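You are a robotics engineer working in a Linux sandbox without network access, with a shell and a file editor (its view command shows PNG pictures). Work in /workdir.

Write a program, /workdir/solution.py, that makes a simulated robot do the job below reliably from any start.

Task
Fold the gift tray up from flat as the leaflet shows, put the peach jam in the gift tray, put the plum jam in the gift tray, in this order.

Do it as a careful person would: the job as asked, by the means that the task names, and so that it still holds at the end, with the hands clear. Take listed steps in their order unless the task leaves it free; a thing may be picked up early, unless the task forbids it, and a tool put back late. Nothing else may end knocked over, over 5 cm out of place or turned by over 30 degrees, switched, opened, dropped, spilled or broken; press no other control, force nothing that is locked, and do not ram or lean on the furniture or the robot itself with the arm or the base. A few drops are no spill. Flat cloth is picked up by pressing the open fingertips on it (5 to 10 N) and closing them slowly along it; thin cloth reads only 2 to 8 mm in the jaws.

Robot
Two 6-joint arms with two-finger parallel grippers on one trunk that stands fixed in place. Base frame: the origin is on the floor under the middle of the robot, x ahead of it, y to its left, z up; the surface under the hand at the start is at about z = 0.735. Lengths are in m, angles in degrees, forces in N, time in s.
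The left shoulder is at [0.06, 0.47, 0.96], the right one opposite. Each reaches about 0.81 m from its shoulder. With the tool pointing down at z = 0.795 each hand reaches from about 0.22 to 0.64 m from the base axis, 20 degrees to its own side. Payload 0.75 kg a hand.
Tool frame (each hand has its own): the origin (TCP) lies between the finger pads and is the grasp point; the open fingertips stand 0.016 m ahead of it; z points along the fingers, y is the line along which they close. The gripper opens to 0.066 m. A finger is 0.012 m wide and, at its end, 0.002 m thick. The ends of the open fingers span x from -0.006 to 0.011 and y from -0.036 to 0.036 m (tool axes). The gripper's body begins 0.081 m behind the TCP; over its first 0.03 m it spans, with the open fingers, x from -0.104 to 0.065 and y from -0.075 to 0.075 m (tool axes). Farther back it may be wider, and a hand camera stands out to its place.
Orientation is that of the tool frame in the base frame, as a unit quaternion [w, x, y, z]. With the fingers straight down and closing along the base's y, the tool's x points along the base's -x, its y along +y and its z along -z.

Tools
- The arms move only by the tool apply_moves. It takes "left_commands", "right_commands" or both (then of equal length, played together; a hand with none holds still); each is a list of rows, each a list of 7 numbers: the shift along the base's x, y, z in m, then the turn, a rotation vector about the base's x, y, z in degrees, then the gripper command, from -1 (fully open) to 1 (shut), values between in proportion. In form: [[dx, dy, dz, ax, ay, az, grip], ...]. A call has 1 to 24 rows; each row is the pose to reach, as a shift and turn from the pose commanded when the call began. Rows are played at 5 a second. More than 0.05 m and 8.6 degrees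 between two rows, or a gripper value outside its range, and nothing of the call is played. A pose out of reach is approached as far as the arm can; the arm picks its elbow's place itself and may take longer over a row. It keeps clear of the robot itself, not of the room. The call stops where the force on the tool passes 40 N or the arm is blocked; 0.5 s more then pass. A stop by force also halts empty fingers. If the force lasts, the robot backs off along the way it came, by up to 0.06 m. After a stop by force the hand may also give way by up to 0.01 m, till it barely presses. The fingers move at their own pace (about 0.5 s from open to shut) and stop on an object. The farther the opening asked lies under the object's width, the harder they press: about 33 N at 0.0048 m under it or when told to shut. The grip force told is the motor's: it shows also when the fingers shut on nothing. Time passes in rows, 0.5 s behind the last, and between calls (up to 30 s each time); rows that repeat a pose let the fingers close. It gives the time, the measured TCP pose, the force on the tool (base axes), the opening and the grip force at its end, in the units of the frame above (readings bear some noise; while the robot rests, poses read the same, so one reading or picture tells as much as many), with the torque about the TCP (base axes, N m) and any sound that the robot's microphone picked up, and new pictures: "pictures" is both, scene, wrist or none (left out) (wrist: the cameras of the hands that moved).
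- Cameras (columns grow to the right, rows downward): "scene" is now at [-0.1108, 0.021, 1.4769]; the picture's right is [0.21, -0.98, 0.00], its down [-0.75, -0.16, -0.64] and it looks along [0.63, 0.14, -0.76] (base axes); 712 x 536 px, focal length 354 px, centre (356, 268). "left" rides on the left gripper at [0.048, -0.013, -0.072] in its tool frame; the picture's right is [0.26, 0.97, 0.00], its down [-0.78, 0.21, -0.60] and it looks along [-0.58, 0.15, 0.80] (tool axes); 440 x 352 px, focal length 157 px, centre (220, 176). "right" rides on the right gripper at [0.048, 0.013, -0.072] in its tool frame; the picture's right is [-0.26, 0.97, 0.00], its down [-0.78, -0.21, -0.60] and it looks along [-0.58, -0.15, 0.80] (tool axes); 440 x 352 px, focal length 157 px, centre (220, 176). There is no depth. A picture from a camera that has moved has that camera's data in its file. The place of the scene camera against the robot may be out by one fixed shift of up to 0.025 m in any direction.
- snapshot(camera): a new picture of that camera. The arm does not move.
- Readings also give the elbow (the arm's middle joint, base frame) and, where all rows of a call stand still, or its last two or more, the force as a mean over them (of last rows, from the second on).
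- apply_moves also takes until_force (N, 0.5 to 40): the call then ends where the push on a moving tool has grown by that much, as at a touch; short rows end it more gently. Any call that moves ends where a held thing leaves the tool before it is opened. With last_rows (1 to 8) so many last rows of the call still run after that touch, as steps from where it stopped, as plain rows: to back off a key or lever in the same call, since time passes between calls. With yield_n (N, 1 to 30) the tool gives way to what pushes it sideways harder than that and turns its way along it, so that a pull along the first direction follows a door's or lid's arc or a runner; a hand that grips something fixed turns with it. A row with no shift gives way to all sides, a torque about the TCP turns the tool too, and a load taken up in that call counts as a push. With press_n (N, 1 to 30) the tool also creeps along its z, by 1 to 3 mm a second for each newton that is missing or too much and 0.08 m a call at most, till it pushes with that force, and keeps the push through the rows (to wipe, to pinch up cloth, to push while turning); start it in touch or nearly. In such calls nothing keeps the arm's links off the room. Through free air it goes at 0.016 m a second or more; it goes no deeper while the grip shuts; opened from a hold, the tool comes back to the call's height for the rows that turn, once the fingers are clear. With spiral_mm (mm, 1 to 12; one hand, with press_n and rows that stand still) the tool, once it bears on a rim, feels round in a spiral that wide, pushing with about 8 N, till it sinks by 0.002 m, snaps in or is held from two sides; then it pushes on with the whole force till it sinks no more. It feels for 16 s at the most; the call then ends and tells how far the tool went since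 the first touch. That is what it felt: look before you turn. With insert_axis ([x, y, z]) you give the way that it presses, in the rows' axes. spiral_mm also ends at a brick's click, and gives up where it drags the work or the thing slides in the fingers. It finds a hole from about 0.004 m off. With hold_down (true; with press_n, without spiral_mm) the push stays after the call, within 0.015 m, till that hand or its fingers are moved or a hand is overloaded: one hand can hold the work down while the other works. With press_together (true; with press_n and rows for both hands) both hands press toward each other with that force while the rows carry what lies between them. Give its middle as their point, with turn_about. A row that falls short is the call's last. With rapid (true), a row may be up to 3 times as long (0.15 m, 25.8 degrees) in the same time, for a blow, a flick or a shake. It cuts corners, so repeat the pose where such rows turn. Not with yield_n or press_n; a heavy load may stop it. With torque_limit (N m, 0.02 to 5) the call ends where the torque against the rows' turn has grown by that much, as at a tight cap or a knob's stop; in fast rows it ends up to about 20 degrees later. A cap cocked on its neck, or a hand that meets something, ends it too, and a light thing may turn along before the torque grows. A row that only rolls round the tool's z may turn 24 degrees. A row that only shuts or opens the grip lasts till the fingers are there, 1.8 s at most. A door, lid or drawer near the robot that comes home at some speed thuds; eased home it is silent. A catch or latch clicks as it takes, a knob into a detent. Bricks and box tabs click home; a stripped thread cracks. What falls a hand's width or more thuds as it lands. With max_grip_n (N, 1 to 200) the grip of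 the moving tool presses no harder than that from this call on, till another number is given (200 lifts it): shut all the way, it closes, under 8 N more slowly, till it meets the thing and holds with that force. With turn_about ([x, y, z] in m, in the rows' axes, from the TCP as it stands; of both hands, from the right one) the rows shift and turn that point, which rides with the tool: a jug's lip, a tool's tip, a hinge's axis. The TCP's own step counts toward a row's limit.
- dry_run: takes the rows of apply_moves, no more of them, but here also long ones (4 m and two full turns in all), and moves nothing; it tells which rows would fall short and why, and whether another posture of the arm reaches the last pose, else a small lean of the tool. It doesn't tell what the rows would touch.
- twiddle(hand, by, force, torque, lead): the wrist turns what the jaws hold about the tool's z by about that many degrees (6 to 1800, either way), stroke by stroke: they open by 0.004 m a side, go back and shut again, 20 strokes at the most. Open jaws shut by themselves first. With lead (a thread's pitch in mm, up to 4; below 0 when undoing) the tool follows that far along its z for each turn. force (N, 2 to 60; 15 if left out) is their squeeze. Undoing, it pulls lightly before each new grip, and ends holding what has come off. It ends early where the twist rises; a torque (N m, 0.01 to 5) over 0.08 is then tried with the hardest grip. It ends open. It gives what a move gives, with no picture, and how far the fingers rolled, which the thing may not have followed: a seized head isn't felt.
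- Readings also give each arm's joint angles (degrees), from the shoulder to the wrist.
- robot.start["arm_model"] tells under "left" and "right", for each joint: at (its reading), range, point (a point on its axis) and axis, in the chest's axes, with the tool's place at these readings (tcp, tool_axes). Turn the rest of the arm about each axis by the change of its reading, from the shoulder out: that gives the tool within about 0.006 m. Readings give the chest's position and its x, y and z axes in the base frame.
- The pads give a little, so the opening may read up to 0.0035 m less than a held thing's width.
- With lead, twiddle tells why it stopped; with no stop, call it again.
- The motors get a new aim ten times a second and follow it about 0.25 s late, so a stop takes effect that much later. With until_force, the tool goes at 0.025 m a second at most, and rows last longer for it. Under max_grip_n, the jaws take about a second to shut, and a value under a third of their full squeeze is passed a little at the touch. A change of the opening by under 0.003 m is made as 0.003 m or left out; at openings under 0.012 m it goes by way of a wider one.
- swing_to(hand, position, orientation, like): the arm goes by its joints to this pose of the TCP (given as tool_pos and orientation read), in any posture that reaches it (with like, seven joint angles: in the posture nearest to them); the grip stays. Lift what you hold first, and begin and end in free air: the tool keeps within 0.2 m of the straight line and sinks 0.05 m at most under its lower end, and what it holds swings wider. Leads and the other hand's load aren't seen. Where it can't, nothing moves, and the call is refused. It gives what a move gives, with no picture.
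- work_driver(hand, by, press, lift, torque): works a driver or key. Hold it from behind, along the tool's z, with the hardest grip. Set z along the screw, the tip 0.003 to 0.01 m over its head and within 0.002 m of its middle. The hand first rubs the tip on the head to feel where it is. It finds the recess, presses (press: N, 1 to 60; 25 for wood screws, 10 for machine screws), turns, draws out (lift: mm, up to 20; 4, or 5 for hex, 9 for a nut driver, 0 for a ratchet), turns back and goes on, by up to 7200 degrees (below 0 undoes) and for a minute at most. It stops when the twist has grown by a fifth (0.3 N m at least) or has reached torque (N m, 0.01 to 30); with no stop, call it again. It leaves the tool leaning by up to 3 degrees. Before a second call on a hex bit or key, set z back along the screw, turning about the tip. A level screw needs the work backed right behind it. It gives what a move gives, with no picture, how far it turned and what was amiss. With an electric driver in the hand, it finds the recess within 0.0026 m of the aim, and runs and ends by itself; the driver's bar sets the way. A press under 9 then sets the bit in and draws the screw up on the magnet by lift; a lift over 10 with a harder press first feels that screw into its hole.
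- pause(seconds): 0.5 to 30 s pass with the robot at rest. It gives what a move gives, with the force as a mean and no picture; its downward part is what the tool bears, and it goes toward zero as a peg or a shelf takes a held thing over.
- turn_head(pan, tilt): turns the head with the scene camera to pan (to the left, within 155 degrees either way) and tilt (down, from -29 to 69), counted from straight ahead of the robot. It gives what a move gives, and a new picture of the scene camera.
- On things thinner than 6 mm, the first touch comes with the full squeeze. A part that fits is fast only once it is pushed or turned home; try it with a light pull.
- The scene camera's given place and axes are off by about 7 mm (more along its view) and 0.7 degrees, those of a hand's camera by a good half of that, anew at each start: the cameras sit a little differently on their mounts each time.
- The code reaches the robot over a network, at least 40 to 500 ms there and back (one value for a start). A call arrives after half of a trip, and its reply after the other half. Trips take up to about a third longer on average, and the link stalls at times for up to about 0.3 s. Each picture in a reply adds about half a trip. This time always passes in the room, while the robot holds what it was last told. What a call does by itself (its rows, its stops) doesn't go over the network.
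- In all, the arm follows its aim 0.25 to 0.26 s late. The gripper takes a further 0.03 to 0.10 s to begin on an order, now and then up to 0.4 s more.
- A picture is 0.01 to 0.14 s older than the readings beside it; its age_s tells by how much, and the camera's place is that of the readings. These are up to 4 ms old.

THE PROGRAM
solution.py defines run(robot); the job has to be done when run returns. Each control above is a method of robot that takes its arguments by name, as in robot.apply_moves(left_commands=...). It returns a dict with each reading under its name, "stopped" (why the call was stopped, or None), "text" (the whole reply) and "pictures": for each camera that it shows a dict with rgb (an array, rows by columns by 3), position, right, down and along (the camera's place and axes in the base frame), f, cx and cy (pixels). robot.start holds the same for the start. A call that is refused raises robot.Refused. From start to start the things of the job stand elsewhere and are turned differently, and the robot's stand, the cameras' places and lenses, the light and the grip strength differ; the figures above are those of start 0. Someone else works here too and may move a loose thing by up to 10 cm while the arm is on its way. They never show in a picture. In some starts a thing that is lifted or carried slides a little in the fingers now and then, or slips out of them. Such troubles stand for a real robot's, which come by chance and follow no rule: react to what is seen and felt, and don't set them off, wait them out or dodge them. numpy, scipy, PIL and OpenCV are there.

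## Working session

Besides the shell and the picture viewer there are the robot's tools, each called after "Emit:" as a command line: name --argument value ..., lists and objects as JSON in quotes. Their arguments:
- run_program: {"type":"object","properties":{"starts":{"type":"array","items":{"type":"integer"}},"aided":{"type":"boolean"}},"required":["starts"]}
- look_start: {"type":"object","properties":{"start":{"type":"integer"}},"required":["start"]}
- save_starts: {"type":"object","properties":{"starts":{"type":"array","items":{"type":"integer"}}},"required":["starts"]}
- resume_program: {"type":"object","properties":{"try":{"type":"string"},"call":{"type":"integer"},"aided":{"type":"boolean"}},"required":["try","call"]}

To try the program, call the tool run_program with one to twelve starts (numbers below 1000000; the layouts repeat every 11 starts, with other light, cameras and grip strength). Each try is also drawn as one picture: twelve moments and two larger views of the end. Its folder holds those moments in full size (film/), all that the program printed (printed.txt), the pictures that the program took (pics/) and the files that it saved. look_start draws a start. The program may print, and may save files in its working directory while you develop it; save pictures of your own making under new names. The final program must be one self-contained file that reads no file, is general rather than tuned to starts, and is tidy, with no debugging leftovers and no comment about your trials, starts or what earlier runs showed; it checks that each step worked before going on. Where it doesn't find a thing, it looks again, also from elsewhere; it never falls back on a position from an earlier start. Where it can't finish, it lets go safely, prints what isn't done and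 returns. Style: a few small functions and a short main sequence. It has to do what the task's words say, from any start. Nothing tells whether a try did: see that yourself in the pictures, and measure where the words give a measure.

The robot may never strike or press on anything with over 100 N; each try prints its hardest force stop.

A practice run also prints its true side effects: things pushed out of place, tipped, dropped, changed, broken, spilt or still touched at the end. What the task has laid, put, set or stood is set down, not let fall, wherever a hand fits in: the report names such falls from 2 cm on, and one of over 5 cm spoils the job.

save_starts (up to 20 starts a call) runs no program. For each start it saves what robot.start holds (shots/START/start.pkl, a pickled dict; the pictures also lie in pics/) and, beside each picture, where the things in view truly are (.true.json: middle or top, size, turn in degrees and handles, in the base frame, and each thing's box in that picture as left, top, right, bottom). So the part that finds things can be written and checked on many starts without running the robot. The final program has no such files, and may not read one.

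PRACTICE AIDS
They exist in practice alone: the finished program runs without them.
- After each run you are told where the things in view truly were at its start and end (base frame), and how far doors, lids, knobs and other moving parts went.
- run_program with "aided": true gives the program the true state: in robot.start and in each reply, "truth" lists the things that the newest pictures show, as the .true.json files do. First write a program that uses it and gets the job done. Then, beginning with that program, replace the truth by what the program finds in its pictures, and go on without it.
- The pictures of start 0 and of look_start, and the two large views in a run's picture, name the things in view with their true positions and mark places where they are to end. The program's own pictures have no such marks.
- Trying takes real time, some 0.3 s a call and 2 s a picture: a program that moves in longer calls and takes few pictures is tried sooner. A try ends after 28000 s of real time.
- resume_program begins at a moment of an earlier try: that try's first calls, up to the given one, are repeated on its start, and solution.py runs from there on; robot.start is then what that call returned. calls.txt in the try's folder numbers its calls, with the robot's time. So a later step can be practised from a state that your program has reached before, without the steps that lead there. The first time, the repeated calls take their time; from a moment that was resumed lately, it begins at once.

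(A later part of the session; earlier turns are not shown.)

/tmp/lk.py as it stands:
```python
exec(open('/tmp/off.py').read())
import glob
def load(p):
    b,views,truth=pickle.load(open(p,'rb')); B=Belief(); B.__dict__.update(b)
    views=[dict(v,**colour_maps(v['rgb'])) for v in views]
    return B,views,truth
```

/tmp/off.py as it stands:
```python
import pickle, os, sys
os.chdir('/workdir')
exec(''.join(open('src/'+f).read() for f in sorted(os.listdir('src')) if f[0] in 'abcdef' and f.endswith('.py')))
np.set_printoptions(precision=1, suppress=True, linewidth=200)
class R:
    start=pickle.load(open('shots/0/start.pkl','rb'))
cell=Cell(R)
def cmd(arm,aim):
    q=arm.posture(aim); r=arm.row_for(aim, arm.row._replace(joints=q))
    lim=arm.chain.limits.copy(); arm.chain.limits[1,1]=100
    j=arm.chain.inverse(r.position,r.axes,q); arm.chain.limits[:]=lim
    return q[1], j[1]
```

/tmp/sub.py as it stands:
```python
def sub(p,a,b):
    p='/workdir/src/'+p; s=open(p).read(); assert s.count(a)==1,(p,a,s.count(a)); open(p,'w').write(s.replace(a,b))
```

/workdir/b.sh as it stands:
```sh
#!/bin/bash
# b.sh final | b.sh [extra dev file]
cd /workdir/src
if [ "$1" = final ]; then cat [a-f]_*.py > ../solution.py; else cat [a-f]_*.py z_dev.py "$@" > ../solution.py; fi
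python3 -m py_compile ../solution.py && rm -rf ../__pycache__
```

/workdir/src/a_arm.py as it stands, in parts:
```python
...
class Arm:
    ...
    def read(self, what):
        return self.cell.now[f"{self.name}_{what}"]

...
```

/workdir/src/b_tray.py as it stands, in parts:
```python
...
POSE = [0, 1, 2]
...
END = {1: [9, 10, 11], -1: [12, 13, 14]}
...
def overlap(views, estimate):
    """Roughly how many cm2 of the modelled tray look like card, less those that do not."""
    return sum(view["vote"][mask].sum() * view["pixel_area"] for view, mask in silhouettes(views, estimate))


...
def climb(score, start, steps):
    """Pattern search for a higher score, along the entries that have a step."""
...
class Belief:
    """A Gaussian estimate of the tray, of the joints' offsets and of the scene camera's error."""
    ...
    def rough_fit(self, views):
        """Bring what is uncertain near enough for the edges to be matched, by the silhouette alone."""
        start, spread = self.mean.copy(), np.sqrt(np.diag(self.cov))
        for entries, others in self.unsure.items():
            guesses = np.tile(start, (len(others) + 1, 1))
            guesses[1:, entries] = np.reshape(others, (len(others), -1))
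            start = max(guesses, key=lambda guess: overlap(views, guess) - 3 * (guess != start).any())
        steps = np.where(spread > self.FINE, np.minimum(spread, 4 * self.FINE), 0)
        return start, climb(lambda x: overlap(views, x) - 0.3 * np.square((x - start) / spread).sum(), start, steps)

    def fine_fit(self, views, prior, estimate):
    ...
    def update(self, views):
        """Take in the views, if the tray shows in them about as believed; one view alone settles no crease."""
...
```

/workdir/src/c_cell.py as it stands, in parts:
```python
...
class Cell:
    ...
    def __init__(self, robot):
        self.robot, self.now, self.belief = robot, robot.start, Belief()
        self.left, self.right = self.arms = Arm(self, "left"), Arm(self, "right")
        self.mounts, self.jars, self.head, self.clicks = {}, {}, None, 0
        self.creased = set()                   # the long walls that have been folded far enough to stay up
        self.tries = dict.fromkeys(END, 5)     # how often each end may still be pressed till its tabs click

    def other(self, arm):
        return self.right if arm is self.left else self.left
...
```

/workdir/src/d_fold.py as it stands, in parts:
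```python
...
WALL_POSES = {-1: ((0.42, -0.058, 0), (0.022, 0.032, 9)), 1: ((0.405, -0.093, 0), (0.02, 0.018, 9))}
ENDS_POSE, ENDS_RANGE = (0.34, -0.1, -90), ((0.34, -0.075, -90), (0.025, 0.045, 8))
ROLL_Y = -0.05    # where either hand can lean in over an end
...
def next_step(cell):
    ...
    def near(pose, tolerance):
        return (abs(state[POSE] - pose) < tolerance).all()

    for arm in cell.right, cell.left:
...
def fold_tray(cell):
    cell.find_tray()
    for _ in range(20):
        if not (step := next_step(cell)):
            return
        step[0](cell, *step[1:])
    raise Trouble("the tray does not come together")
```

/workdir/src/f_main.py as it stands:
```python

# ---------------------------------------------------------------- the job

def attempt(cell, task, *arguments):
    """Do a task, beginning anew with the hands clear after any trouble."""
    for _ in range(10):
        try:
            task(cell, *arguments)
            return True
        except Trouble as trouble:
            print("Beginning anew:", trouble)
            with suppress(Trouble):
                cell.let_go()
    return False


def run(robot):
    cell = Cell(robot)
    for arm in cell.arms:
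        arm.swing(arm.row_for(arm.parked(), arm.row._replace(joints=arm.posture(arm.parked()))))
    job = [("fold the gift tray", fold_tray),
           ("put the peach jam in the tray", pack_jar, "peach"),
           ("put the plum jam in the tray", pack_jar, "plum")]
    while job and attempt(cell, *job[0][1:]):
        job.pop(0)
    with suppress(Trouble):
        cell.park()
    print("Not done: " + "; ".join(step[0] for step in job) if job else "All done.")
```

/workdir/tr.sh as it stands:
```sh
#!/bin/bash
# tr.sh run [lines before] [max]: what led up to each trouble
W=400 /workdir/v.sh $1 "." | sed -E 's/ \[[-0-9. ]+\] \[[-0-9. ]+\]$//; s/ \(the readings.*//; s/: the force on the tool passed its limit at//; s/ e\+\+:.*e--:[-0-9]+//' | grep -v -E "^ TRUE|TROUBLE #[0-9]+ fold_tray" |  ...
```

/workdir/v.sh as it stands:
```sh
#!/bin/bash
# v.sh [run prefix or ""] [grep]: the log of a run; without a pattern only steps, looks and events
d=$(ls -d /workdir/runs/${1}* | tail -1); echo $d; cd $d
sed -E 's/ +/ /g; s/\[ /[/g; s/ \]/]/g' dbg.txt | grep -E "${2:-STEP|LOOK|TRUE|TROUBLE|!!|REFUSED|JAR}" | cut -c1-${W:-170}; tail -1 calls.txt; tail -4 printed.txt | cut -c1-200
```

View /tmp/v/a.png

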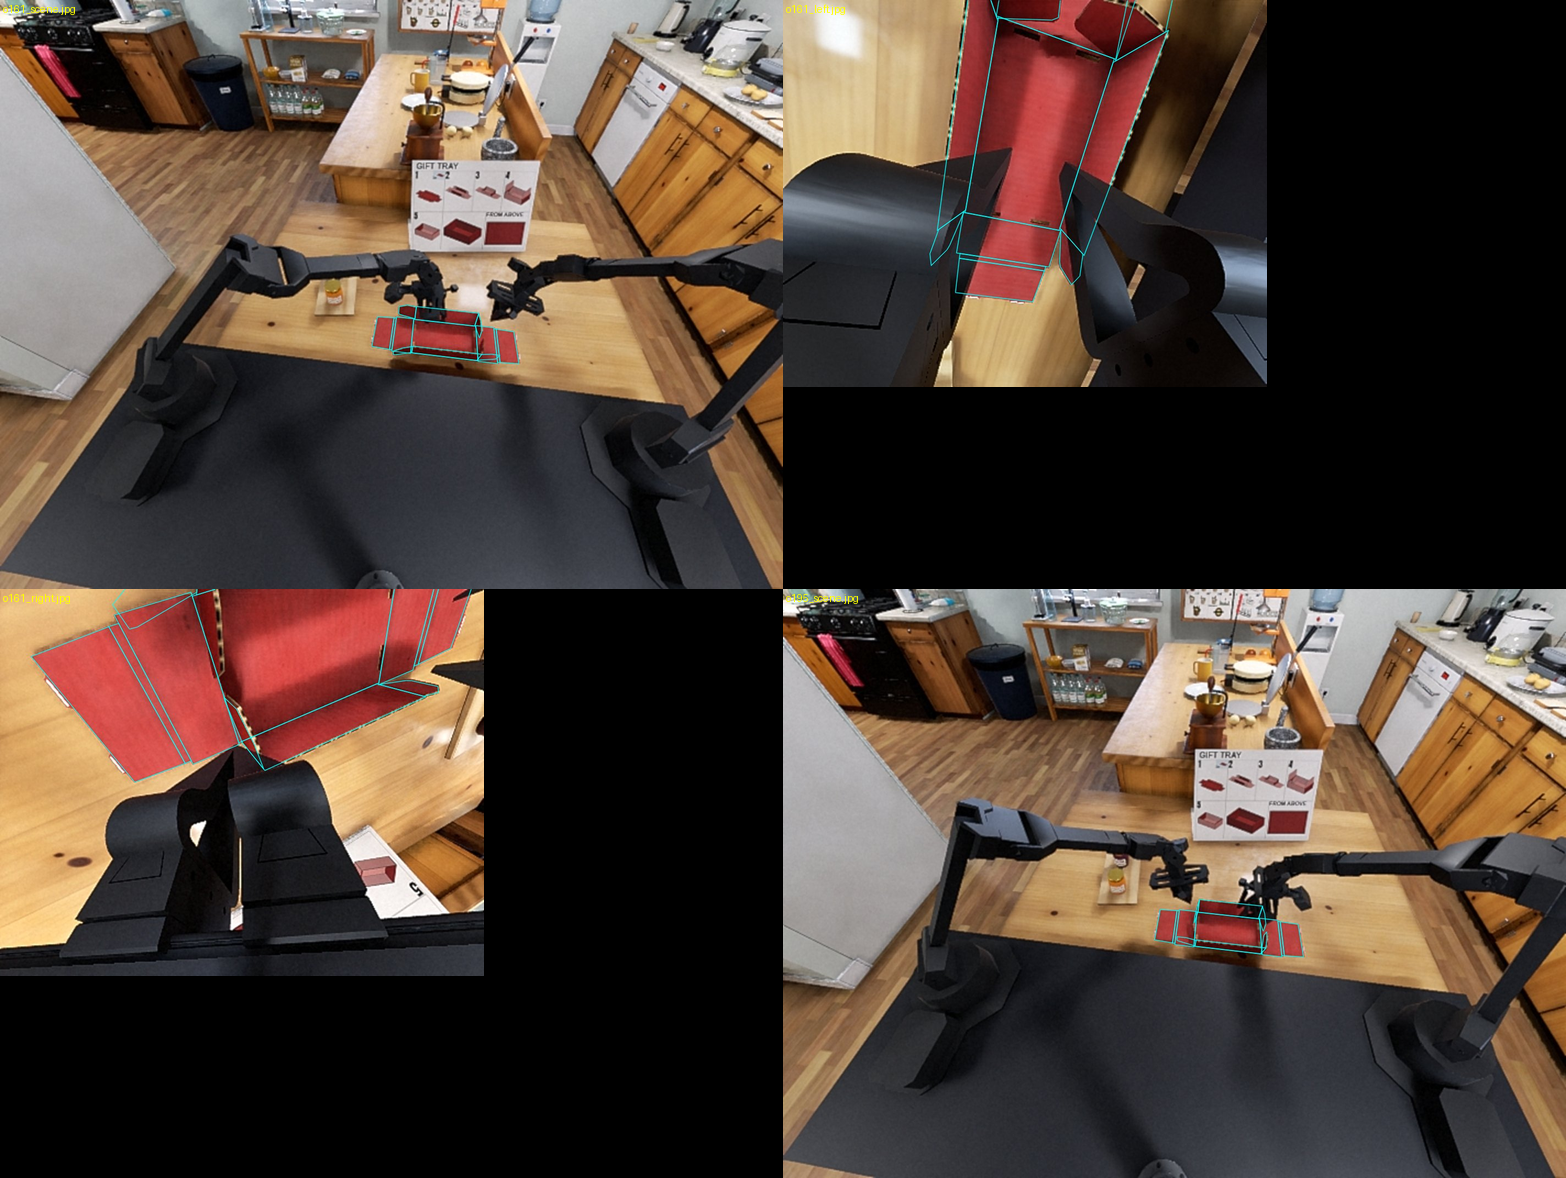

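```bash
cd /workdir; cat > /tmp/e1.py <<'EOF'
exec(open('/tmp/lk.py').read())
import time
old=Belief.rough_fit
def new(self, views):
    spread = np.sqrt(np.diag(self.cov))
    steps = np.where(spread > self.FINE, np.minimum(spread, 4 * self.FINE), 0)
    prior, estimate = self.mean.copy(), self.mean.copy()
    for _ in range(2 if self.unsure else 1):
        for entries, others in self.unsure.items():
            entries=list(entries)
            guesses = np.tile(estimate, (len(others) + 1, 1))
            guesses[:, entries] = np.r_[[self.mean[entries]], np.reshape(others, (len(others), -1))]
            best = np.argmax([overlap(views, guess) for guess in guesses] + 3 * np.eye(len(guesses))[0])
            estimate = guesses[best]; prior[entries] = estimate[entries]
        estimate = climb(lambda x: overlap(views, x) - 0.3 * np.square((x - prior) / spread).sum(), estimate, steps)
    return prior, estimate
files=[f for r in sys.argv[1:] for f in sorted(glob.glob('runs/%s*/look*.pkl'%r))]
res={'old':[], 'new':[]}
for f in files:
    out=[]
    for name,fn in (('old',old),('new',new)):
        B,views,truth=load(f)
        if not B.unsure or truth is None or len(views)<2: break
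        Belief.rough_fit=fn; before=B.mean.copy(); t=time.time(); ok=B.update(views); t=time.time()-t
        ent=[e for k in pickle.load(open(f,'rb'))[0]['unsure'] for e in k]
        err=(B.mean[:15]-truth)[ent]; res[name].append((abs(err).max(),t)); out.append((name,ok,abs(err).max(),ent[abs(err).argmax()]))
    if out and max(o[2] for o in out)>14: print(f[5:],out,flush=True)
for k,v in res.items(): v=np.array(v); print(k,len(v),(v[:,0]>14).sum(),np.median(v[:,0]),v[:,1].mean())
EOF
(python3 /tmp/e1.py 081_start1 > /tmp/e1a.txt 2>&1 &) ; python3 /tmp/e1.py 080 081_start9 079_start8 ; sleep 45; cat /tmp/e1a.txt
```

```text
081_start9/look137.pkl [('old', True, np.float64(30.79436182787437), np.int64(6)), ('new', True, np.float64(1.5968120554118883), np.int64(5))]
079_start8/look118.pkl [('old', True, np.float64(30.39248018249284), np.int64(6)), ('new', True, np.float64(7.410287076485716), np.int64(6))]
079_start8/look152.pkl [('old', True, np.float64(68.58813832721103), np.int64(8)), ('new', True, np.float64(2.2824774284709974), np.int64(7))]
old 37 3 0.5231197838421195 0.21309726947062724
new 37 0 0.6461675356694769 0.28133048237981023
081_start11/look189.pkl [('old', True, np.float64(80.70342487364415), np.int64(8)), ('new', True, np.float64(2.8072617834363456), np.int64(7))]
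081_start16/look161.pkl [('old', True, np.float64(69.55035775405678), np.int64(6)), ('new', True, np.float64(0.9727079590200134), np.int64(6))]
081_start16/look195.pkl [('old', True, np.float64(67.831108371268), np.int64(8)), ('new', True, np.float64(0.9039045916312602), np.int64(8))]
081_start17/look137.pkl [('old', True, np.float64(51.826862197959834), np.int64(6)), ('new', True, np.float64(2.2467803620233724), np.int64(6))]
old 60 4 1.0639473144985696 0.22475435336430868
new 60 0 1.0100780822218702 0.30622960726420084
```

```bash
cd /workdir; cat > /tmp/ed.py <<'EOF'
exec(open('/tmp/sub.py').read())
sub('b_tray.py','''        start, spread = self.mean.copy(), np.sqrt(np.diag(self.cov))
        for entries, others in self.unsure.items():
            guesses = np.tile(start, (len(others) + 1, 1))
            guesses[1:, entries] = np.reshape(others, (len(others), -1))
            start = max(guesses, key=lambda guess: overlap(views, guess) - 3 * (guess != start).any())
        steps = np.where(spread > self.FINE, np.minimum(spread, 4 * self.FINE), 0)
        return start, climb(lambda x: overlap(views, x) - 0.3 * np.square((x - start) / spread).sum(), start, steps)
''','''        prior, estimate, spread = self.mean.copy(), self.mean.copy(), np.sqrt(np.diag(self.cov))
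        steps = np.where(spread > self.FINE, np.minimum(spread, 4 * self.FINE), 0)
        for _ in range(2 if self.unsure else 1):
            for entries, others in self.unsure.items():
                entries, guesses = list(entries), np.tile(estimate, (len(others) + 1, 1))
                guesses[:, entries] = np.r_[[self.mean[entries]], np.reshape(others, (len(others), -1))]
                estimate = guesses[np.argmax([overlap(views, x) + 3 * (k == 0) for k, x in enumerate(guesses)])]
                prior[entries] = estimate[entries]
            estimate = climb(lambda x: overlap(views, x) - 0.3 * np.square((x - prior) / spread).sum(), estimate, steps)
        return prior, estimate
''')
sub('d_fold.py','''ENDS_POSE, ENDS_RANGE = (0.34, -0.1, -90), ((0.34, -0.075, -90), (0.025, 0.045, 8))''',
'''ENDS_POSE, ENDS_RANGE = (0.345, -0.1, -90), ((0.345, -0.075, -90), (0.017, 0.045, 8))''')
EOF
python3 /tmp/ed.py && ./b.sh && python3 /tmp/t.py
```

```text
endright [ 328. -120.  -98.] a pose is out of reach
wallL [ 425. -111.   -9.] a pose is out of reach
endright [ 362. -120.  -98.] a pose is out of reach
('left', 'pin_floor') [99.   4.3 40.9 99.  67.9 35.8]
('left', 'brace') [99.   2.8 43.1 99.  76.3 36. ]
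('left', 'pry_wall') [99.   3.2 43.  99.  76.2 36. ]
('left', 'scoop_wall') [99.   2.1 28.3 99.  58.  99. ]
('left', 'overfold_wall') [99.   4.8 42.6 99.  66.9 99. ]
('left', 'fold_ears') [99.   2.2 29.5 99.  49.1 17.2]
('left', 'fold_ear') [99.   5.4 32.9 99.  54.  99. ]
('left', 'grip_wall') [99.   1.1 15.3 99.  47.5 11.3]
('left', 'shove_blank') [99.   6.7 49.8 99.  49.1 99. ]
```

```bash
cd /workdir; ./tr.sh 081_start16 12 1; ./tr.sh 081_start11 12 2;  ./tr.sh 081_start12 5 2
```

```text
 LOOK #25 srl pts 482 agr 0.97 (413 -42 -1)
 #26 l pin_floor [-15 8 26] d [0 -1 0] F6 w0.0 | (412 -42 -2) 
 #27 l pin_floor [-15 8 4] d [-1 -1 1] F16 w0.0 | (412 -42 -2) 
 #28 r pry_wall [-15 -87 31] d [-1 0 1] F5 w59.9 hold [1 -2 16] | (412 -42 -2) 
 #29 r pry_wall [-15 -87 16] d [-1 1 0] F5 w59.9 hold [1 -2 16] | (412 -42 -2) 
 #30 r pry_wall [-15 -87 8] d [-1 0 -1] F10 w59.6 hold [0 -3 14] | (412 -42 -2) 
 #31 l brace [-15 8 4] d [-1 -1 1] F23 w0.0 hold [-4 -2 9] | (412 -42 -2) 
 #32 l brace [-15 8 4] d [-1 -1 1] F25 w0.0 hold [-5 -2 11] | (413 -43 -2) 
 #33 r pry_wall [-15 -87 8] d [0 -7 -3] F17 w36.5 hold [-7 12 20] | (413 -43 -2) 
 #34 r pry_wall [-15 -92 6] d [0 -3 -2] F23 w31.8 hold [-5 13 20] | (413 -43 -2) 
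 #35 !! stopped in row 5 (left hand) 40 N
 #35 r pry_wall [-12 -91 12] d [0 0 0] F3 w22.8 | (415 -40 -1) 
TROUBLE #35 fold_wall stopped in row 5 (left hand) 40 N
/workdir/runs/081_start11
STEP #2 fold_tray
 LOOK #4 s pts 273 agr 0.94 (397 -6 -66)
STEP #4 shove_blank
 #5 l approach [-158 70 80] d [2 1 2] F5 w66.1 | (420 -12 -66) 
 #6 r approach [158 -70 80] d [-1 2 3] F5 w66.1 | (420 -12 -66) 
 LOOK #9 slr pts 610 agr 0.94 (421 -14 -66)
 #10 l shove_blank [1 216 5] d [1 1 1] F6 w0.0 | (420 -12 -66) 
 #10 r shove_blank [1 -129 5] d [2 -1 1] F5 w0.0 | (420 -12 -66) 
 #12 !! stopped in row 14 (left hand) 40 N
 #12 l shove_blank [-141 74 2] d [0 0 0] F3 w0.0 | (416 -69 -8) 
 #12 r shove_blank [149 -71 7] d [0 0 0] F12 w0.0 | (416 -69 -8) 
TROUBLE #12 shove_blank stopped in row 14 (left hand) 40 N
--
 LOOK #26 srl pts 548 agr 0.96 (416 -73 -9)
 #27 l pin_floor [-15 8 26] d [-1 0 -1] F3 w0.0 | (416 -69 -8) 
 #28 l pin_floor [-15 8 4] d [0 0 1] F14 w0.0 | (417 -70 -8) 
 #29 r pry_wall [-15 -87 31] d [0 0 1] F7 w59.9 hold [2 -1 15] | (417 -70 -8) 
 #30 r pry_wall [-15 -87 16] d [-1 0 0] F6 w59.9 hold [2 -2 15] | (417 -70 -8) 
 #31 r pry_wall [-15 -87 8] d [-3 -2 -2] F11 w60.1 hold [3 -3 14] | (417 -70 -8) 
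 #32 l brace [-15 8 4] d [1 0 1] F21 w0.0 hold [-3 -4 10] | (417 -70 -8) 
 #33 l brace [-15 8 4] d [1 0 1] F23 w0.0 hold [-5 -4 11] | (417 -70 -8) 
 #34 r pry_wall [-15 -87 8] d [-2 -7 -5] F14 w34.6 hold [-6 11 21] | (417 -70 -8) 
 #35 r pry_wall [-15 -93 6] d [-1 -2 -3] F23 w31.0 hold [-4 9 22] | (417 -70 -8) 
 #36 !! stopped in row 3 (left hand) 40 N
 #36 r pry_wall [-14 -94 6] d [0 0 0] F2 w25.4 | (419 -65 -8) 
TROUBLE #36 fold_wall stopped in row 3 (left hand) 40 N
 #57 l pry_wall [-17 7 5] d [2 0 2] F15 w0.0 | (429 -87 -7) w-:38
 LOOK #59 sr pts 314 agr 0.96 (431 -85 -7) w-:37
 #60 r overfold_wall [25 -113 16] d [2 0 0] F9 w0.0 hold [7 -8 13] | (429 -87 -7) w-:38
 #61 !! stopped in row 23 (left hand) 40 N
 #61 r overfold_wall [31 -23 28] d [0 0 0] F3 w0.0 | (431 -83 -6) w-:141 e+-:-11 e--:-11
TROUBLE #61 fold_wall stopped in row 23 (left hand) 40 N
--
 #76 l pin_floor [-15 8 26] d [-1 -1 0] F4 w0.0 | (435 -59 -1) w-:78
 #77 l pin_floor [-15 8 4] d [0 -1 2] F19 w0.0 | (435 -60 -1) w-:78
 #78 r overfold_wall [25 -81 37] d [1 0 -1] F10 w0.0 hold [5 -7 15] | (435 -60 -1) w-:78
 #79 !! stopped in row 16 (left hand) 40 N
 #79 r overfold_wall [30 -22 28] d [0 0 0] F3 w0.0 | (437 -54 -0) w-:142 e+-:-13 e--:-13
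TROUBLE #79 fold_wall stopped in row 16 (left hand) 40 N
```

```bash
cd /workdir; cat > /tmp/ed.py <<'EOF'
exec(open('/tmp/sub.py').read())
sub('c_cell.py','''        self.tries = dict.fromkeys(END, 5)     # how often each end may still be pressed till its tabs click
''','''        self.tries = dict.fromkeys(END, 5)     # how often each end may still be pressed till its tabs click
        self.setbacks = 0                      # how often in a row a folding step has broken off
''')
sub('d_fold.py','''        return (abs(state[POSE] - pose) < tolerance).all()
''','''        return cell.setbacks < 3 and (abs(state[POSE] - pose) < tolerance).all()
''')
sub('d_fold.py','''        step[0](cell, *step[1:])
    raise''','''        cell.setbacks += 1
        step[0](cell, *step[1:])
        cell.setbacks = 0
    raise''')
sub('f_main.py','range(10)','range(15)')
EOF
python3 /tmp/ed.py && ./b.sh
```

```text
(no output)
```

Emit:
run_program --starts '[16,101,102,103,104,105,106,107]' --aided true

```text
start 16: the program ran to its end; ended at 548 s after 279 calls; force stops 1, the hardest at 40 N; side effects: none; picture: runs/082_start16/film.png
truly, at the start (base frame, m): gift tray middle [0.441, -0.145, 0.736], turned 56.0 degrees; peach jam middle [0.42, 0.238, 0.782], turned -74.0 degrees; gift tray inside top [0.438, -0.143, 0.738], turned 56.0 degrees; plum jam middle [0.529, 0.253, 0.782], turned -94.0 degrees; gift tray back wall middle [0.373, -0.098, 0.736], turned to -0.0 degrees (shut 90.0, open 0.0); gift tray left back ear middle [0.309, -0.194, 0.736], turned to 0.0 degrees (shut 90.0, open 0.0); gift tray left outer wall middle [0.374, -0.244, 0.736], turned to 0.0 degrees (shut 90.0, open 0.0); gift tray left wall top middle [0.357,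 -0.269, 0.736], turned to -0.0 degrees (shut 90.0, open 0.0); gift tray right back ear middle [0.438, -0.004, 0.736], turned to -0.0 degrees (shut 90.0, open 0.0); gift tray left inner wall middle [0.341, -0.293, 0.736], turned to -0.0 degrees (shut 90.0, open 0.0); gift tray front wall middle [0.51, -0.192, 0.736], turned to -0.0 degrees (shut 90.0, open 0.0); gift tray right outer wall middle [0.509, -0.046, 0.736], turned to 0.0 degrees (shut 90.0, open 0.0); gift tray left front ear middle [0.445, -0.286, 0.736], turned to -0.0 degrees (shut 90.0, open 0.0); gift tray right wall top middle [0.526, -0.021, 0.736], turned to -0.0 degrees (shut 90.0, open 0.0); gift tray right front ear middle [0.573, -0.096, 0.736], turned to -0.0 degrees (shut 90.0, open 0.0); gift tray right inner wall middle [0.542, 0.003, 0.736], turned to -0.0 degrees (shut 90.0, open 0.0)
truly, at the end (base frame, m): gift tray middle [0.335, -0.047, 0.736], turned -89.0 degrees; peach jam middle [0.333, -0.082, 0.773], turned -105.0 degrees; gift tray inside top [0.339, -0.047, 0.738], turned -89.0 degrees; plum jam middle [0.329, -0.003, 0.773], turned -129.0 degrees; small jam board middle [0.475, 0.245, 0.741], turned -82.0 degrees; gift tray right wall top middle [0.336, -0.137, 0.789], turned to 89.3 degrees (shut 90.0, open 0.0); gift tray right outer wall middle [0.336, -0.14, 0.763], turned to 89.5 degrees (shut 90.0, open 0.0); gift tray right inner wall middle [0.336, -0.133, 0.763], turned to 90.0 degrees (shut 90.0, open 0.0); gift tray right front ear middle [0.304, -0.137, 0.761], turned to 89.5 degrees (shut 90.0, open 0.0); gift tray left wall top middle [0.334, 0.043, 0.79], turned to 88.7 degrees (shut 90.0, open 0.0); gift tray left outer wall middle [0.334, 0.047, 0.763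], turned to 89.5 degrees (shut 90.0, open 0.0); gift tray back wall middle [0.391, -0.046, 0.763], turned to 89.4 degrees (shut 90.0, open 0.0); gift tray left inner wall middle [0.334, 0.04, 0.764], turned to 90.5 degrees (shut 90.0, open 0.0); gift tray front wall middle [0.279, -0.047, 0.763], turned to 90.6 degrees (shut 90.0, open 0.0)
truly, parts that move: gift tray back wall turns from 90 (shut) to 0 (open) degrees: -0 at the start, -0 to 146.9 on the way, 89.4 at the end; gift tray left back ear turns from 90 (shut) to 0 (open) degrees: 0 at the start, -28.2 to 142.9 on the way, 89.5 at the end; gift tray left outer wall turns from 90 (shut) to 0 (open) degrees: 0 at the start, 0 to 90.5 on the way, 89.5 at the end; gift tray left wall top turns from 90 (shut) to 0 (open) degrees: -0 at the start, -0.1 to 97.1 on the way, 88.7 at the end; gift tray right back ear turns from 90 (shut) to 0 (open) degrees: -0 at the start, -28.2 to 142.4 on the way, 89.5 at the end; gift tray left inner wall turns from 90 (shut) to 0 (open) degrees: -0 at the start, -0 to 105.8 on the way, 90.5 at the end; gift tray front wall turns from 90 (shut) to 0 (open) degrees: -0 at the start, -0 to 147.8 on the way, 90.6 at the end; gift tray right outer wall turns from 90 (shut) to 0 (open) degrees: 0 at the start, -2 to 90.5 on the way, 89.5 at the end
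Beginning anew: stopped in row 2 (left hand): the force on the tool passed its limit at 40 N (the readings are from after the stop); the commanded pose is now the measured one
All done.

start 101: the program ran to its end; ended at 1066 s after 572 calls; force stops 11, the hardest at 40 N; side effects: none; picture: runs/082_start101/film.png
truly, at the start (base frame, m): gift tray middle [0.418, -0.121, 0.736], turned 35.0 degrees; peach jam middle [0.396, 0.23, 0.782], turned -37.0 degrees; gift tray inside top [0.416, -0.118, 0.738], turned 35.0 degrees; plum jam middle [0.475, 0.308, 0.782], turned -57.0 degrees; small jam board middle [0.436, 0.269, 0.741], turned -45.0 degrees; gift tray back wall middle [0.37, -0.053, 0.736], turned to -0.0 degrees (shut 90.0, open 0.0); gift tray left back ear middle [0.278, -0.12, 0.736], turned to 0.0 degrees (shut 90.0, open 0.0); gift tray left outer wall middle [0.32, -0.19, 0.736], turned to 0.0 degrees (shut 90.0, open 0.0); gift tray left wall top middle [0.296, -0.207, 0.736], turned to -0.0 degrees (shut 90.0, open 0.0); gift tray right back ear middle [0.465, 0.012, 0.736], turned to -0.0 degrees (shut 90.0, open 0.0); gift tray left inner wall middle [0.272, -0.224, 0.736], turned to -0.0 degrees (shut 90.0, open 0.0); gift tray front wall middle [0.466, -0.189, 0.736], turned to -0.0 degrees (shut 90.0, open 0.0); gift tray left front ear middle [0.372, -0.254, 0.736], turned to -0.0 degrees (shut 90.0, open 0.0); gift tray right outer wall middle [0.516, -0.051, 0.736], turned to 0.0 degrees (shut 90.0, open 0.0); gift tray right wall top middle [0.541, -0.034, 0.736], turned to -0.0 degrees (shut 90.0, open 0.0); gift tray right front ear middle [0.559, -0.121, 0.736], turned to -0.0 degrees (shut 90.0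, open 0.0)
truly, at the end (base frame, m): gift tray middle [0.342, -0.048, 0.736], turned -89.0 degrees; peach jam middle [0.34, -0.08, 0.773], turned -65.0 degrees; gift tray inside top [0.346, -0.047, 0.738], turned -89.0 degrees; plum jam middle [0.34, -0.006, 0.773], turned -95.0 degrees; small jam board middle [0.436, 0.269, 0.741], turned -45.0 degrees; gift tray right wall top middle [0.343, -0.138, 0.79], turned to 86.8 degrees (shut 90.0, open 0.0); gift tray right outer wall middle [0.343, -0.141, 0.763], turned to 89.5 degrees (shut 90.0, open 0.0); gift tray right inner wall middle [0.343, -0.134, 0.764], turned to 92.4 degrees (shut 90.0, open 0.0); gift tray right front ear middle [0.312, -0.138, 0.761], turned to 89.5 degrees (shut 90.0, open 0.0); gift tray left wall top middle [0.34, 0.043, 0.79], turned to 85.7 degrees (shut 90.0, open 0.0); gift tray back wall middle [0.399, -0.047, 0.763], turned to 89.4 degrees (shut 90.0, open 0.0); gift tray left outer wall middle [0.34, 0.046, 0.763], turned to 89.5 degrees (shut 90.0, open 0.0); gift tray front wall middle [0.285, -0.048, 0.763], turned to 90.3 degrees (shut 90.0, open 0.0); gift tray left inner wall middle [0.34, 0.039, 0.764], turned to 93.5 degrees (shut 90.0, open 0.0)
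truly, parts that move: gift tray back wall turns from 90 (shut) to 0 (open) degrees: -0 at the start, -0 to 145.8 on the way, 89.4 at the end; gift tray left back ear turns from 90 (shut) to 0 (open) degrees: 0 at the start, -26.5 to 143.6 on the way, 89.5 at the end; gift tray left outer wall turns from 90 (shut) to 0 (open) degrees: 0 at the start, 0 to 90.5 on the way, 89.5 at the end; gift tray left wall top turns from 90 (shut) to 0 (open) degrees: -0 at the start, -0.2 to 98.8 on the way, 85.7 at the end; gift tray right back ear turns from 90 (shut) to 0 (open) degrees: -0 at the start, -26.5 to 142.7 on the way, 89.5 at the end; gift tray left inner wall turns from 90 (shut) to 0 (open) degrees: -0 at the start, -0.2 to 109.4 on the way, 93.5 at the end; gift tray front wall turns from 90 (shut) to 0 (open) degrees: -0 at the start, -0 to 148.2 on the way, 90.3 at the end; gift tray left front ear turns from 90 (shut) to 0 (open) degrees: -0 at the start, -33.9 to 137.3 on the way, 89.5 at the end
Beginning anew: stopped in row 23 (left hand): the force on the tool passed its limit at 40 N (the readings are from after the stop); the commanded pose is now the measured one
Beginning anew: stopped in row 17 (left hand): the force on the tool passed its limit at 40 N (the readings are from after the stop); the commanded pose is now the measured one
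Beginning anew: stopped in row 24 (right hand): the force on the tool passed its limit at 40 N (the readings are from after the stop); the commanded pose is now the measured one
Beginning anew: stopped in row 17 (right hand): the force on the tool passed its limit at 40 N (the readings are from after the stop); the commanded pose is now the measured one
Beginning anew: stopped in row 17 (right hand): the force on the tool passed its limit at 40 N (the readings are from after the stop); the commanded pose is now the measured one
Beginning anew: stopped in row 16 (right hand): the force on the tool passed its limit at 40 N (the readings are from after the stop); the commanded pose is now the measured one
Beginning anew: stopped in row 15 (right hand): the force on the tool passed its limit at 40 N (the readings are from after the stop); the commanded pose is now the measured one
Beginning anew: stopped in row 15 (right hand): the force on the tool passed its limit at 40 N (the readings are from after the stop); the commanded pose is now the measured one
Beginning anew: stopped in row 15 (right hand): the force on the tool passed its limit at 40 N (the readings are from after the stop); the commanded pose is now the measured one
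Beginning anew: stopped in row 15 (right hand): the force on the tool passed its limit at 40 N (the readings are from after the stop); the commanded pose is now the measured one
Beginning anew: stopped in row 15 (right hand): the force on the tool passed its limit at 40 N (the readings are from after the stop); the commanded pose is now the measured one
All done.

start 102: the program ran to its end; ended at 902 s after 529 calls; force stops 15, the hardest at 51 N; side effects: none; picture: runs/082_start102/film.png
truly, at the start (base frame, m): gift tray middle [0.482, -0.06, 0.736], turned -79.0 degrees; peach jam middle [0.546, 0.294, 0.782], turned 128.0 degrees; gift tray inside top [0.486, -0.059, 0.738], turned -79.0 degrees; plum jam middle [0.451, 0.239, 0.782], turned 108.0 degrees; small jam board middle [0.499, 0.266, 0.741], turned 120.0 degrees; gift tray left inner wall middle [0.448, 0.116, 0.736], turned to -0.0 degrees (shut 90.0, open 0.0); gift tray left wall top middle [0.453, 0.087, 0.736], turned to -0.0 degrees (shut 90.0, open 0.0); gift tray left outer wall middle [0.459, 0.058, 0.736], turned to 0.0 degrees (shut 90.0, open 0.0); gift tray left front ear middle [0.38, 0.037, 0.736], turned to -0.0 degrees (shut 90.0, open 0.0); gift tray left back ear middle [0.54, 0.068, 0.736], turned to 0.0 degrees (shut 90.0, open 0.0); gift tray front wall middle [0.401, -0.076, 0.736], turned to -0.0 degrees (shut 90.0, open 0.0)
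truly, at the end (base frame, m): gift tray middle [0.358, -0.105, 0.736], turned -90.0 degrees; peach jam middle [0.546, 0.294, 0.782], turned 128.0 degrees; gift tray inside top [0.362, -0.105, 0.738], turned -90.0 degrees; plum jam middle [0.451, 0.239, 0.782], turned 108.0 degrees; gift tray right inner wall middle [0.357, -0.284, 0.738], turned to 0.7 degrees (shut 90.0, open 0.0); gift tray right wall top middle [0.357, -0.255, 0.737], turned to 0.4 degrees (shut 90.0, open 0.0); gift tray right back ear middle [0.39, -0.198, 0.762], turned to 82.3 degrees (shut 90.0, open 0.0); gift tray right outer wall middle [0.357, -0.225, 0.737], turned to 0.4 degrees (shut 90.0, open 0.0); gift tray right front ear middle [0.325, -0.2, 0.762], turned to 79.0 degrees (shut 90.0, open 0.0); small jam board middle [0.499, 0.266, 0.741], turned 120.0 degrees; gift tray back wall middle [0.415, -0.105, 0.763], turned to 88.3 degrees (shut 90.0, open 0.0); gift tray front wall middle [0.301, -0.105, 0.763], turned to 90.3 degrees (shut 90.0, open 0.0)
truly, parts that move: gift tray left inner wall turns from 90 (shut) to 0 (open) degrees: -0 at the start, -0.1 to 109.3 on the way, 97.3 at the end; gift tray left wall top turns from 90 (shut) to 0 (open) degrees: -0 at the start, -0.1 to 88.2 on the way, 81.9 at the end; gift tray left outer wall turns from 90 (shut) to 0 (open) degrees: 0 at the start, 0 to 90.5 on the way, 89.5 at the end; gift tray left front ear turns from 90 (shut) to 0 (open) degrees: -0 at the start, -35 to 140.7 on the way, 89.5 at the end; gift tray left back ear turns from 90 (shut) to 0 (open) degrees: 0 at the start, -25 to 138.8 on the way, 89.5 at the end; gift tray front wall turns from 90 (shut) to 0 (open) degrees: -0 at the start, -0 to 148.5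 on the way, 90.3 at the end; gift tray right inner wall turns from 90 (shut) to 0 (open) degrees: -0 at the start, -0.2 to 0.8 on the way, 0.7 at the end; gift tray right front ear turns from 90 (shut) to 0 (open) degrees: -0 at the start, -35 to 138.1 on the way, 79 at the end
 passed its limit at 40 N (the readings are from after the stop); the commanded pose is now the measured one
Beginning anew: stopped in row 15 (left hand): the force on the tool passed its limit at 40 N (the readings are from after the stop); the commanded pose is now the measured one
Beginning anew: stopped in row 3 (right hand): the force on the tool passed its limit at 46 N (the readings are from after the stop); the commanded pose is now the measured one
Beginning anew: stopped in row 3 (right hand): the force on the tool passed its limit at 47 N (the readings are from after the stop); the commanded pose is now the measured one
Beginning anew: stopped in row 3 (right hand): the force on the tool passed its limit at 51 N (the readings are from after the stop); the commanded pose is now the measured one
Beginning anew: stopped in row 3 (right hand): the force on the tool passed its limit at 42 N (the readings are from after the stop); the commanded pose is now the measured one
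Beginning anew: stopped in row 3 (right hand): the force on the tool passed its limit at 41 N (the readings are from after the stop); the commanded pose is now the measured one
Beginning anew: stopped in row 3 (right hand): the force on the tool passed its limit at 50 N (the readings are from after the stop); the commanded pose is now the measured one
Beginning anew: stopped in row 3 (right hand): the force on the tool passed its limit at 43 N (the readings are from after the stop); the commanded pose is now the measured one
Beginning anew: stopped in row 3 (right hand): the force on the tool passed its limit at 47 N (the readings are from after the stop); the commanded pose is now the measured one
Beginning anew: stopped in row 3 (right hand): the force on the tool passed its limit at 45 N (the readings are from after the stop); the commanded pose is now the measured one
Beginning anew: stopped in row 3 (right hand): the force on the tool passed its limit at 46 N (the readings are from after the stop); the commanded pose is now the measured one
Beginning anew: stopped in row 3 (right hand): the force on the tool passed its limit at 50 N (the readings are from after the stop); the commanded pose is now the measured one
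Beginning anew: stopped in row 3 (right hand): the force on the tool passed its limit at 49 N (the readings are from after the stop); the commanded pose is now the measured one
Not done: fold the gift tray; put the peach jam in the tray; put the plum jam in the tray

start 103: the program ran to its end; ended at 711 s after 405 calls; force stops 5, the hardest at 40 N; side effects: none; picture: runs/082_start103/film.png
truly, at the start (base frame, m): gift tray middle [0.496, -0.041, 0.736], turned -59.0 degrees; peach jam middle [0.385, 0.29, 0.782], turned -121.0 degrees; gift tray inside top [0.5, -0.039, 0.738], turned -59.0 degrees; plum jam middle [0.47, 0.22, 0.782], turned -141.0 degrees; small jam board middle [0.428, 0.255, 0.741], turned -129.0 degrees; gift tray left inner wall middle [0.404, 0.113, 0.736], turned to -0.0 degrees (shut 90.0, open 0.0); gift tray left wall top middle [0.419, 0.087, 0.736], turned to -0.0 degrees (shut 90.0, open 0.0); gift tray left back ear middle [0.508, 0.099, 0.736], turned to 0.0 degrees (shut 90.0, open 0.0); gift tray left outer wall middle [0.435, 0.062, 0.736], turned to 0.0 degrees (shut 90.0, open 0.0); gift tray left front ear middle [0.367, 0.015, 0.736], turned to -0.0 degrees (shut 90.0, open 0.0); gift tray front wall middle [0.425, -0.084, 0.736], turned to -0.0 degrees (shut 90.0, open 0.0); gift tray right front ear middle [0.485, -0.181, 0.736], turned to -0.0 degrees (shut 90.0, open 0.0); gift tray back wall middle [0.568, 0.002, 0.736], turned to -0.0 degrees (shut 90.0, open 0.0); gift tray right outer wall middle [0.558, -0.144, 0.736], turned to 0.0 degrees (shut 90.0, open 0.0)
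truly, at the end (base frame, m): gift tray middle [0.348, -0.049, 0.736], turned -92.0 degrees; peach jam middle [0.343, -0.083, 0.773], turned -155.0 degrees; gift tray inside top [0.352, -0.049, 0.738], turned -92.0 degrees; plum jam middle [0.347, -0.007, 0.773], turned -169.0 degrees; small jam board middle [0.428, 0.255, 0.741], turned -129.0 degrees; gift tray right wall top middle [0.346, -0.139, 0.79], turned to 88.0 degrees (shut 90.0, open 0.0); gift tray right outer wall middle [0.346, -0.142, 0.763], turned to 89.5 degrees (shut 90.0, open 0.0); gift tray right inner wall middle [0.346, -0.135, 0.764], turned to 91.2 degrees (shut 90.0, open 0.0); gift tray right front ear middle [0.314, -0.138, 0.761], turned to 89.5 degrees (shut 90.0, open 0.0); gift tray left wall top middle [0.351, 0.041, 0.79], turned to 85.1 degrees (shut 90.0, open 0.0); gift tray back wall middle [0.405, -0.051, 0.763], turned to 89.4 degrees (shut 90.0, open 0.0); gift tray left outer wall middle [0.351, 0.045, 0.763], turned to 89.5 degrees (shut 90.0, open 0.0); gift tray front wall middle [0.292, -0.047, 0.763], turned to 90.3 degrees (shut 90.0, open 0.0); gift tray left inner wall middle [0.351, 0.037, 0.764], turned to 94.1 degrees (shut 90.0, open 0.0)
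truly, parts that move: gift tray left inner wall turns from 90 (shut) to 0 (open) degrees: -0 at the start, -0.2 to 108.9 on the way, 94.1 at the end; gift tray left wall top turns from 90 (shut) to 0 (open) degrees: -0 at the start, -0.2 to 98.7 on the way, 85.1 at the end; gift tray left back ear turns from 90 (shut) to 0 (open) degrees: 0 at the start, -24.4 to 145.1 on the way, 89.5 at the end; gift tray left outer wall turns from 90 (shut) to 0 (open) degrees: 0 at the start, 0 to 90.5 on the way, 89.5 at the end; gift tray left front ear turns from 90 (shut) to 0 (open) degrees: -0 at the start, -34.2 to 142.9 on the way, 89.5 at the end; gift tray front wall turns from 90 (shut) to 0 (open) degrees: -0 at the start, -0 to 148.3 on the way, 90.3 at the end; gift tray right front ear turns from 90 (shut) to 0 (open) degrees: -0 at the start, -34.2 to 137.2 on the way, 89.5 at the end; gift tray back wall turns from 90 (shut) to 0 (open) degrees: -0 at the start, -0 to 145 on the way, 89.4 at the end
Beginning anew: stopped in row 1 (right hand): the force on the tool passed its limit at 40 N (the readings are from after the stop); the commanded pose is now the measured one
Beginning anew: stopped in row 17 (right hand): the force on the tool passed its limit at 40 N (the readings are from after the stop); the commanded pose is now the measured one
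Beginning anew: stopped in row 16 (right hand): the force on the tool passed its limit at 40 N (the readings are from after the stop); the commanded pose is now the measured one
Beginning anew: stopped in row 15 (right hand): the force on the tool passed its limit at 40 N (the readings are from after the stop); the commanded pose is now the measured one
Beginning anew: stopped in row 14 (right hand): the force on the tool passed its limit at 40 N (the readings are from after the stop); the commanded pose is now the measured one
All done.

start 104: the program ran to its end; ended at 667 s after 366 calls; force stops 3, the hardest at 40 N; side effects: none; picture: runs/082_start104/film.png
truly, at the start (base frame, m): gift tray middle [0.441, -0.145, 0.736], turned 56.0 degrees; peach jam middle [0.42, 0.238, 0.782], turned -74.0 degrees; gift tray inside top [0.438, -0.143, 0.738], turned 56.0 degrees; plum jam middle [0.529, 0.253, 0.782], turned -94.0 degrees; small jam board middle [0.475, 0.245, 0.741], turned -82.0 degrees; gift tray back wall middle [0.373, -0.098, 0.736], turned to -0.0 degrees (shut 90.0, open 0.0); gift tray left back ear middle [0.309, -0.194, 0.736], turned to 0.0 degrees (shut 90.0, open 0.0); gift tray left outer wall middle [0.374, -0.244, 0.736], turned to 0.0 degrees (shut 90.0, open 0.0); gift tray right back ear middle [0.438, -0.004, 0.736], turned to -0.0 degrees (shut 90.0, open 0.0); gift tray left wall top middle [0.357, -0.269, 0.736], turned to -0.0 degrees (shut 90.0, open 0.0); gift tray left inner wall middle [0.341, -0.293, 0.736], turned to -0.0 degrees (shut 90.0, open 0.0); gift tray right outer wall middle [0.509, -0.046, 0.736], turned to 0.0 degrees (shut 90.0, open 0.0); gift tray front wall middle [0.51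, -0.192, 0.736], turned to -0.0 degrees (shut 90.0, open 0.0); gift tray left front ear middle [0.445, -0.286, 0.736], turned to -0.0 degrees (shut 90.0, open 0.0); gift tray right wall top middle [0.526, -0.021, 0.736], turned to -0.0 degrees (shut 90.0, open 0.0); gift tray right inner wall middle [0.542, 0.003, 0.736], turned to -0.0 degrees (shut 90.0, open 0.0)
truly, at the end (base frame, m): gift tray middle [0.328, -0.05, 0.736], turned -92.0 degrees; peach jam middle [0.326, -0.088, 0.773], turned -105.0 degrees; gift tray inside top [0.332, -0.05, 0.738], turned -92.0 degrees; plum jam middle [0.33, -0.009, 0.773], turned -130.0 degrees; small jam board middle [0.475, 0.245, 0.741], turned -82.0 degrees; gift tray right wall top middle [0.324, -0.14, 0.79], turned to 84.8 degrees (shut 90.0, open 0.0); gift tray right outer wall middle [0.324, -0.144, 0.763], turned to 89.5 degrees (shut 90.0, open 0.0); gift tray right inner wall middle [0.325, -0.136, 0.764], turned to 94.3 degrees (shut 90.0, open 0.0); gift tray right front ear middle [0.293, -0.139, 0.761], turned to 89.5 degrees (shut 90.0, open 0.0); gift tray left wall top middle [0.331, 0.04, 0.79], turned to 87.7 degrees (shut 90.0, open 0.0); gift tray back wall middle [0.384, -0.052, 0.763], turned to 89.4 degrees (shut 90.0, open 0.0); gift tray left outer wall middle [0.331, 0.043, 0.763], turned to 89.5 degrees (shut 90.0, open 0.0)
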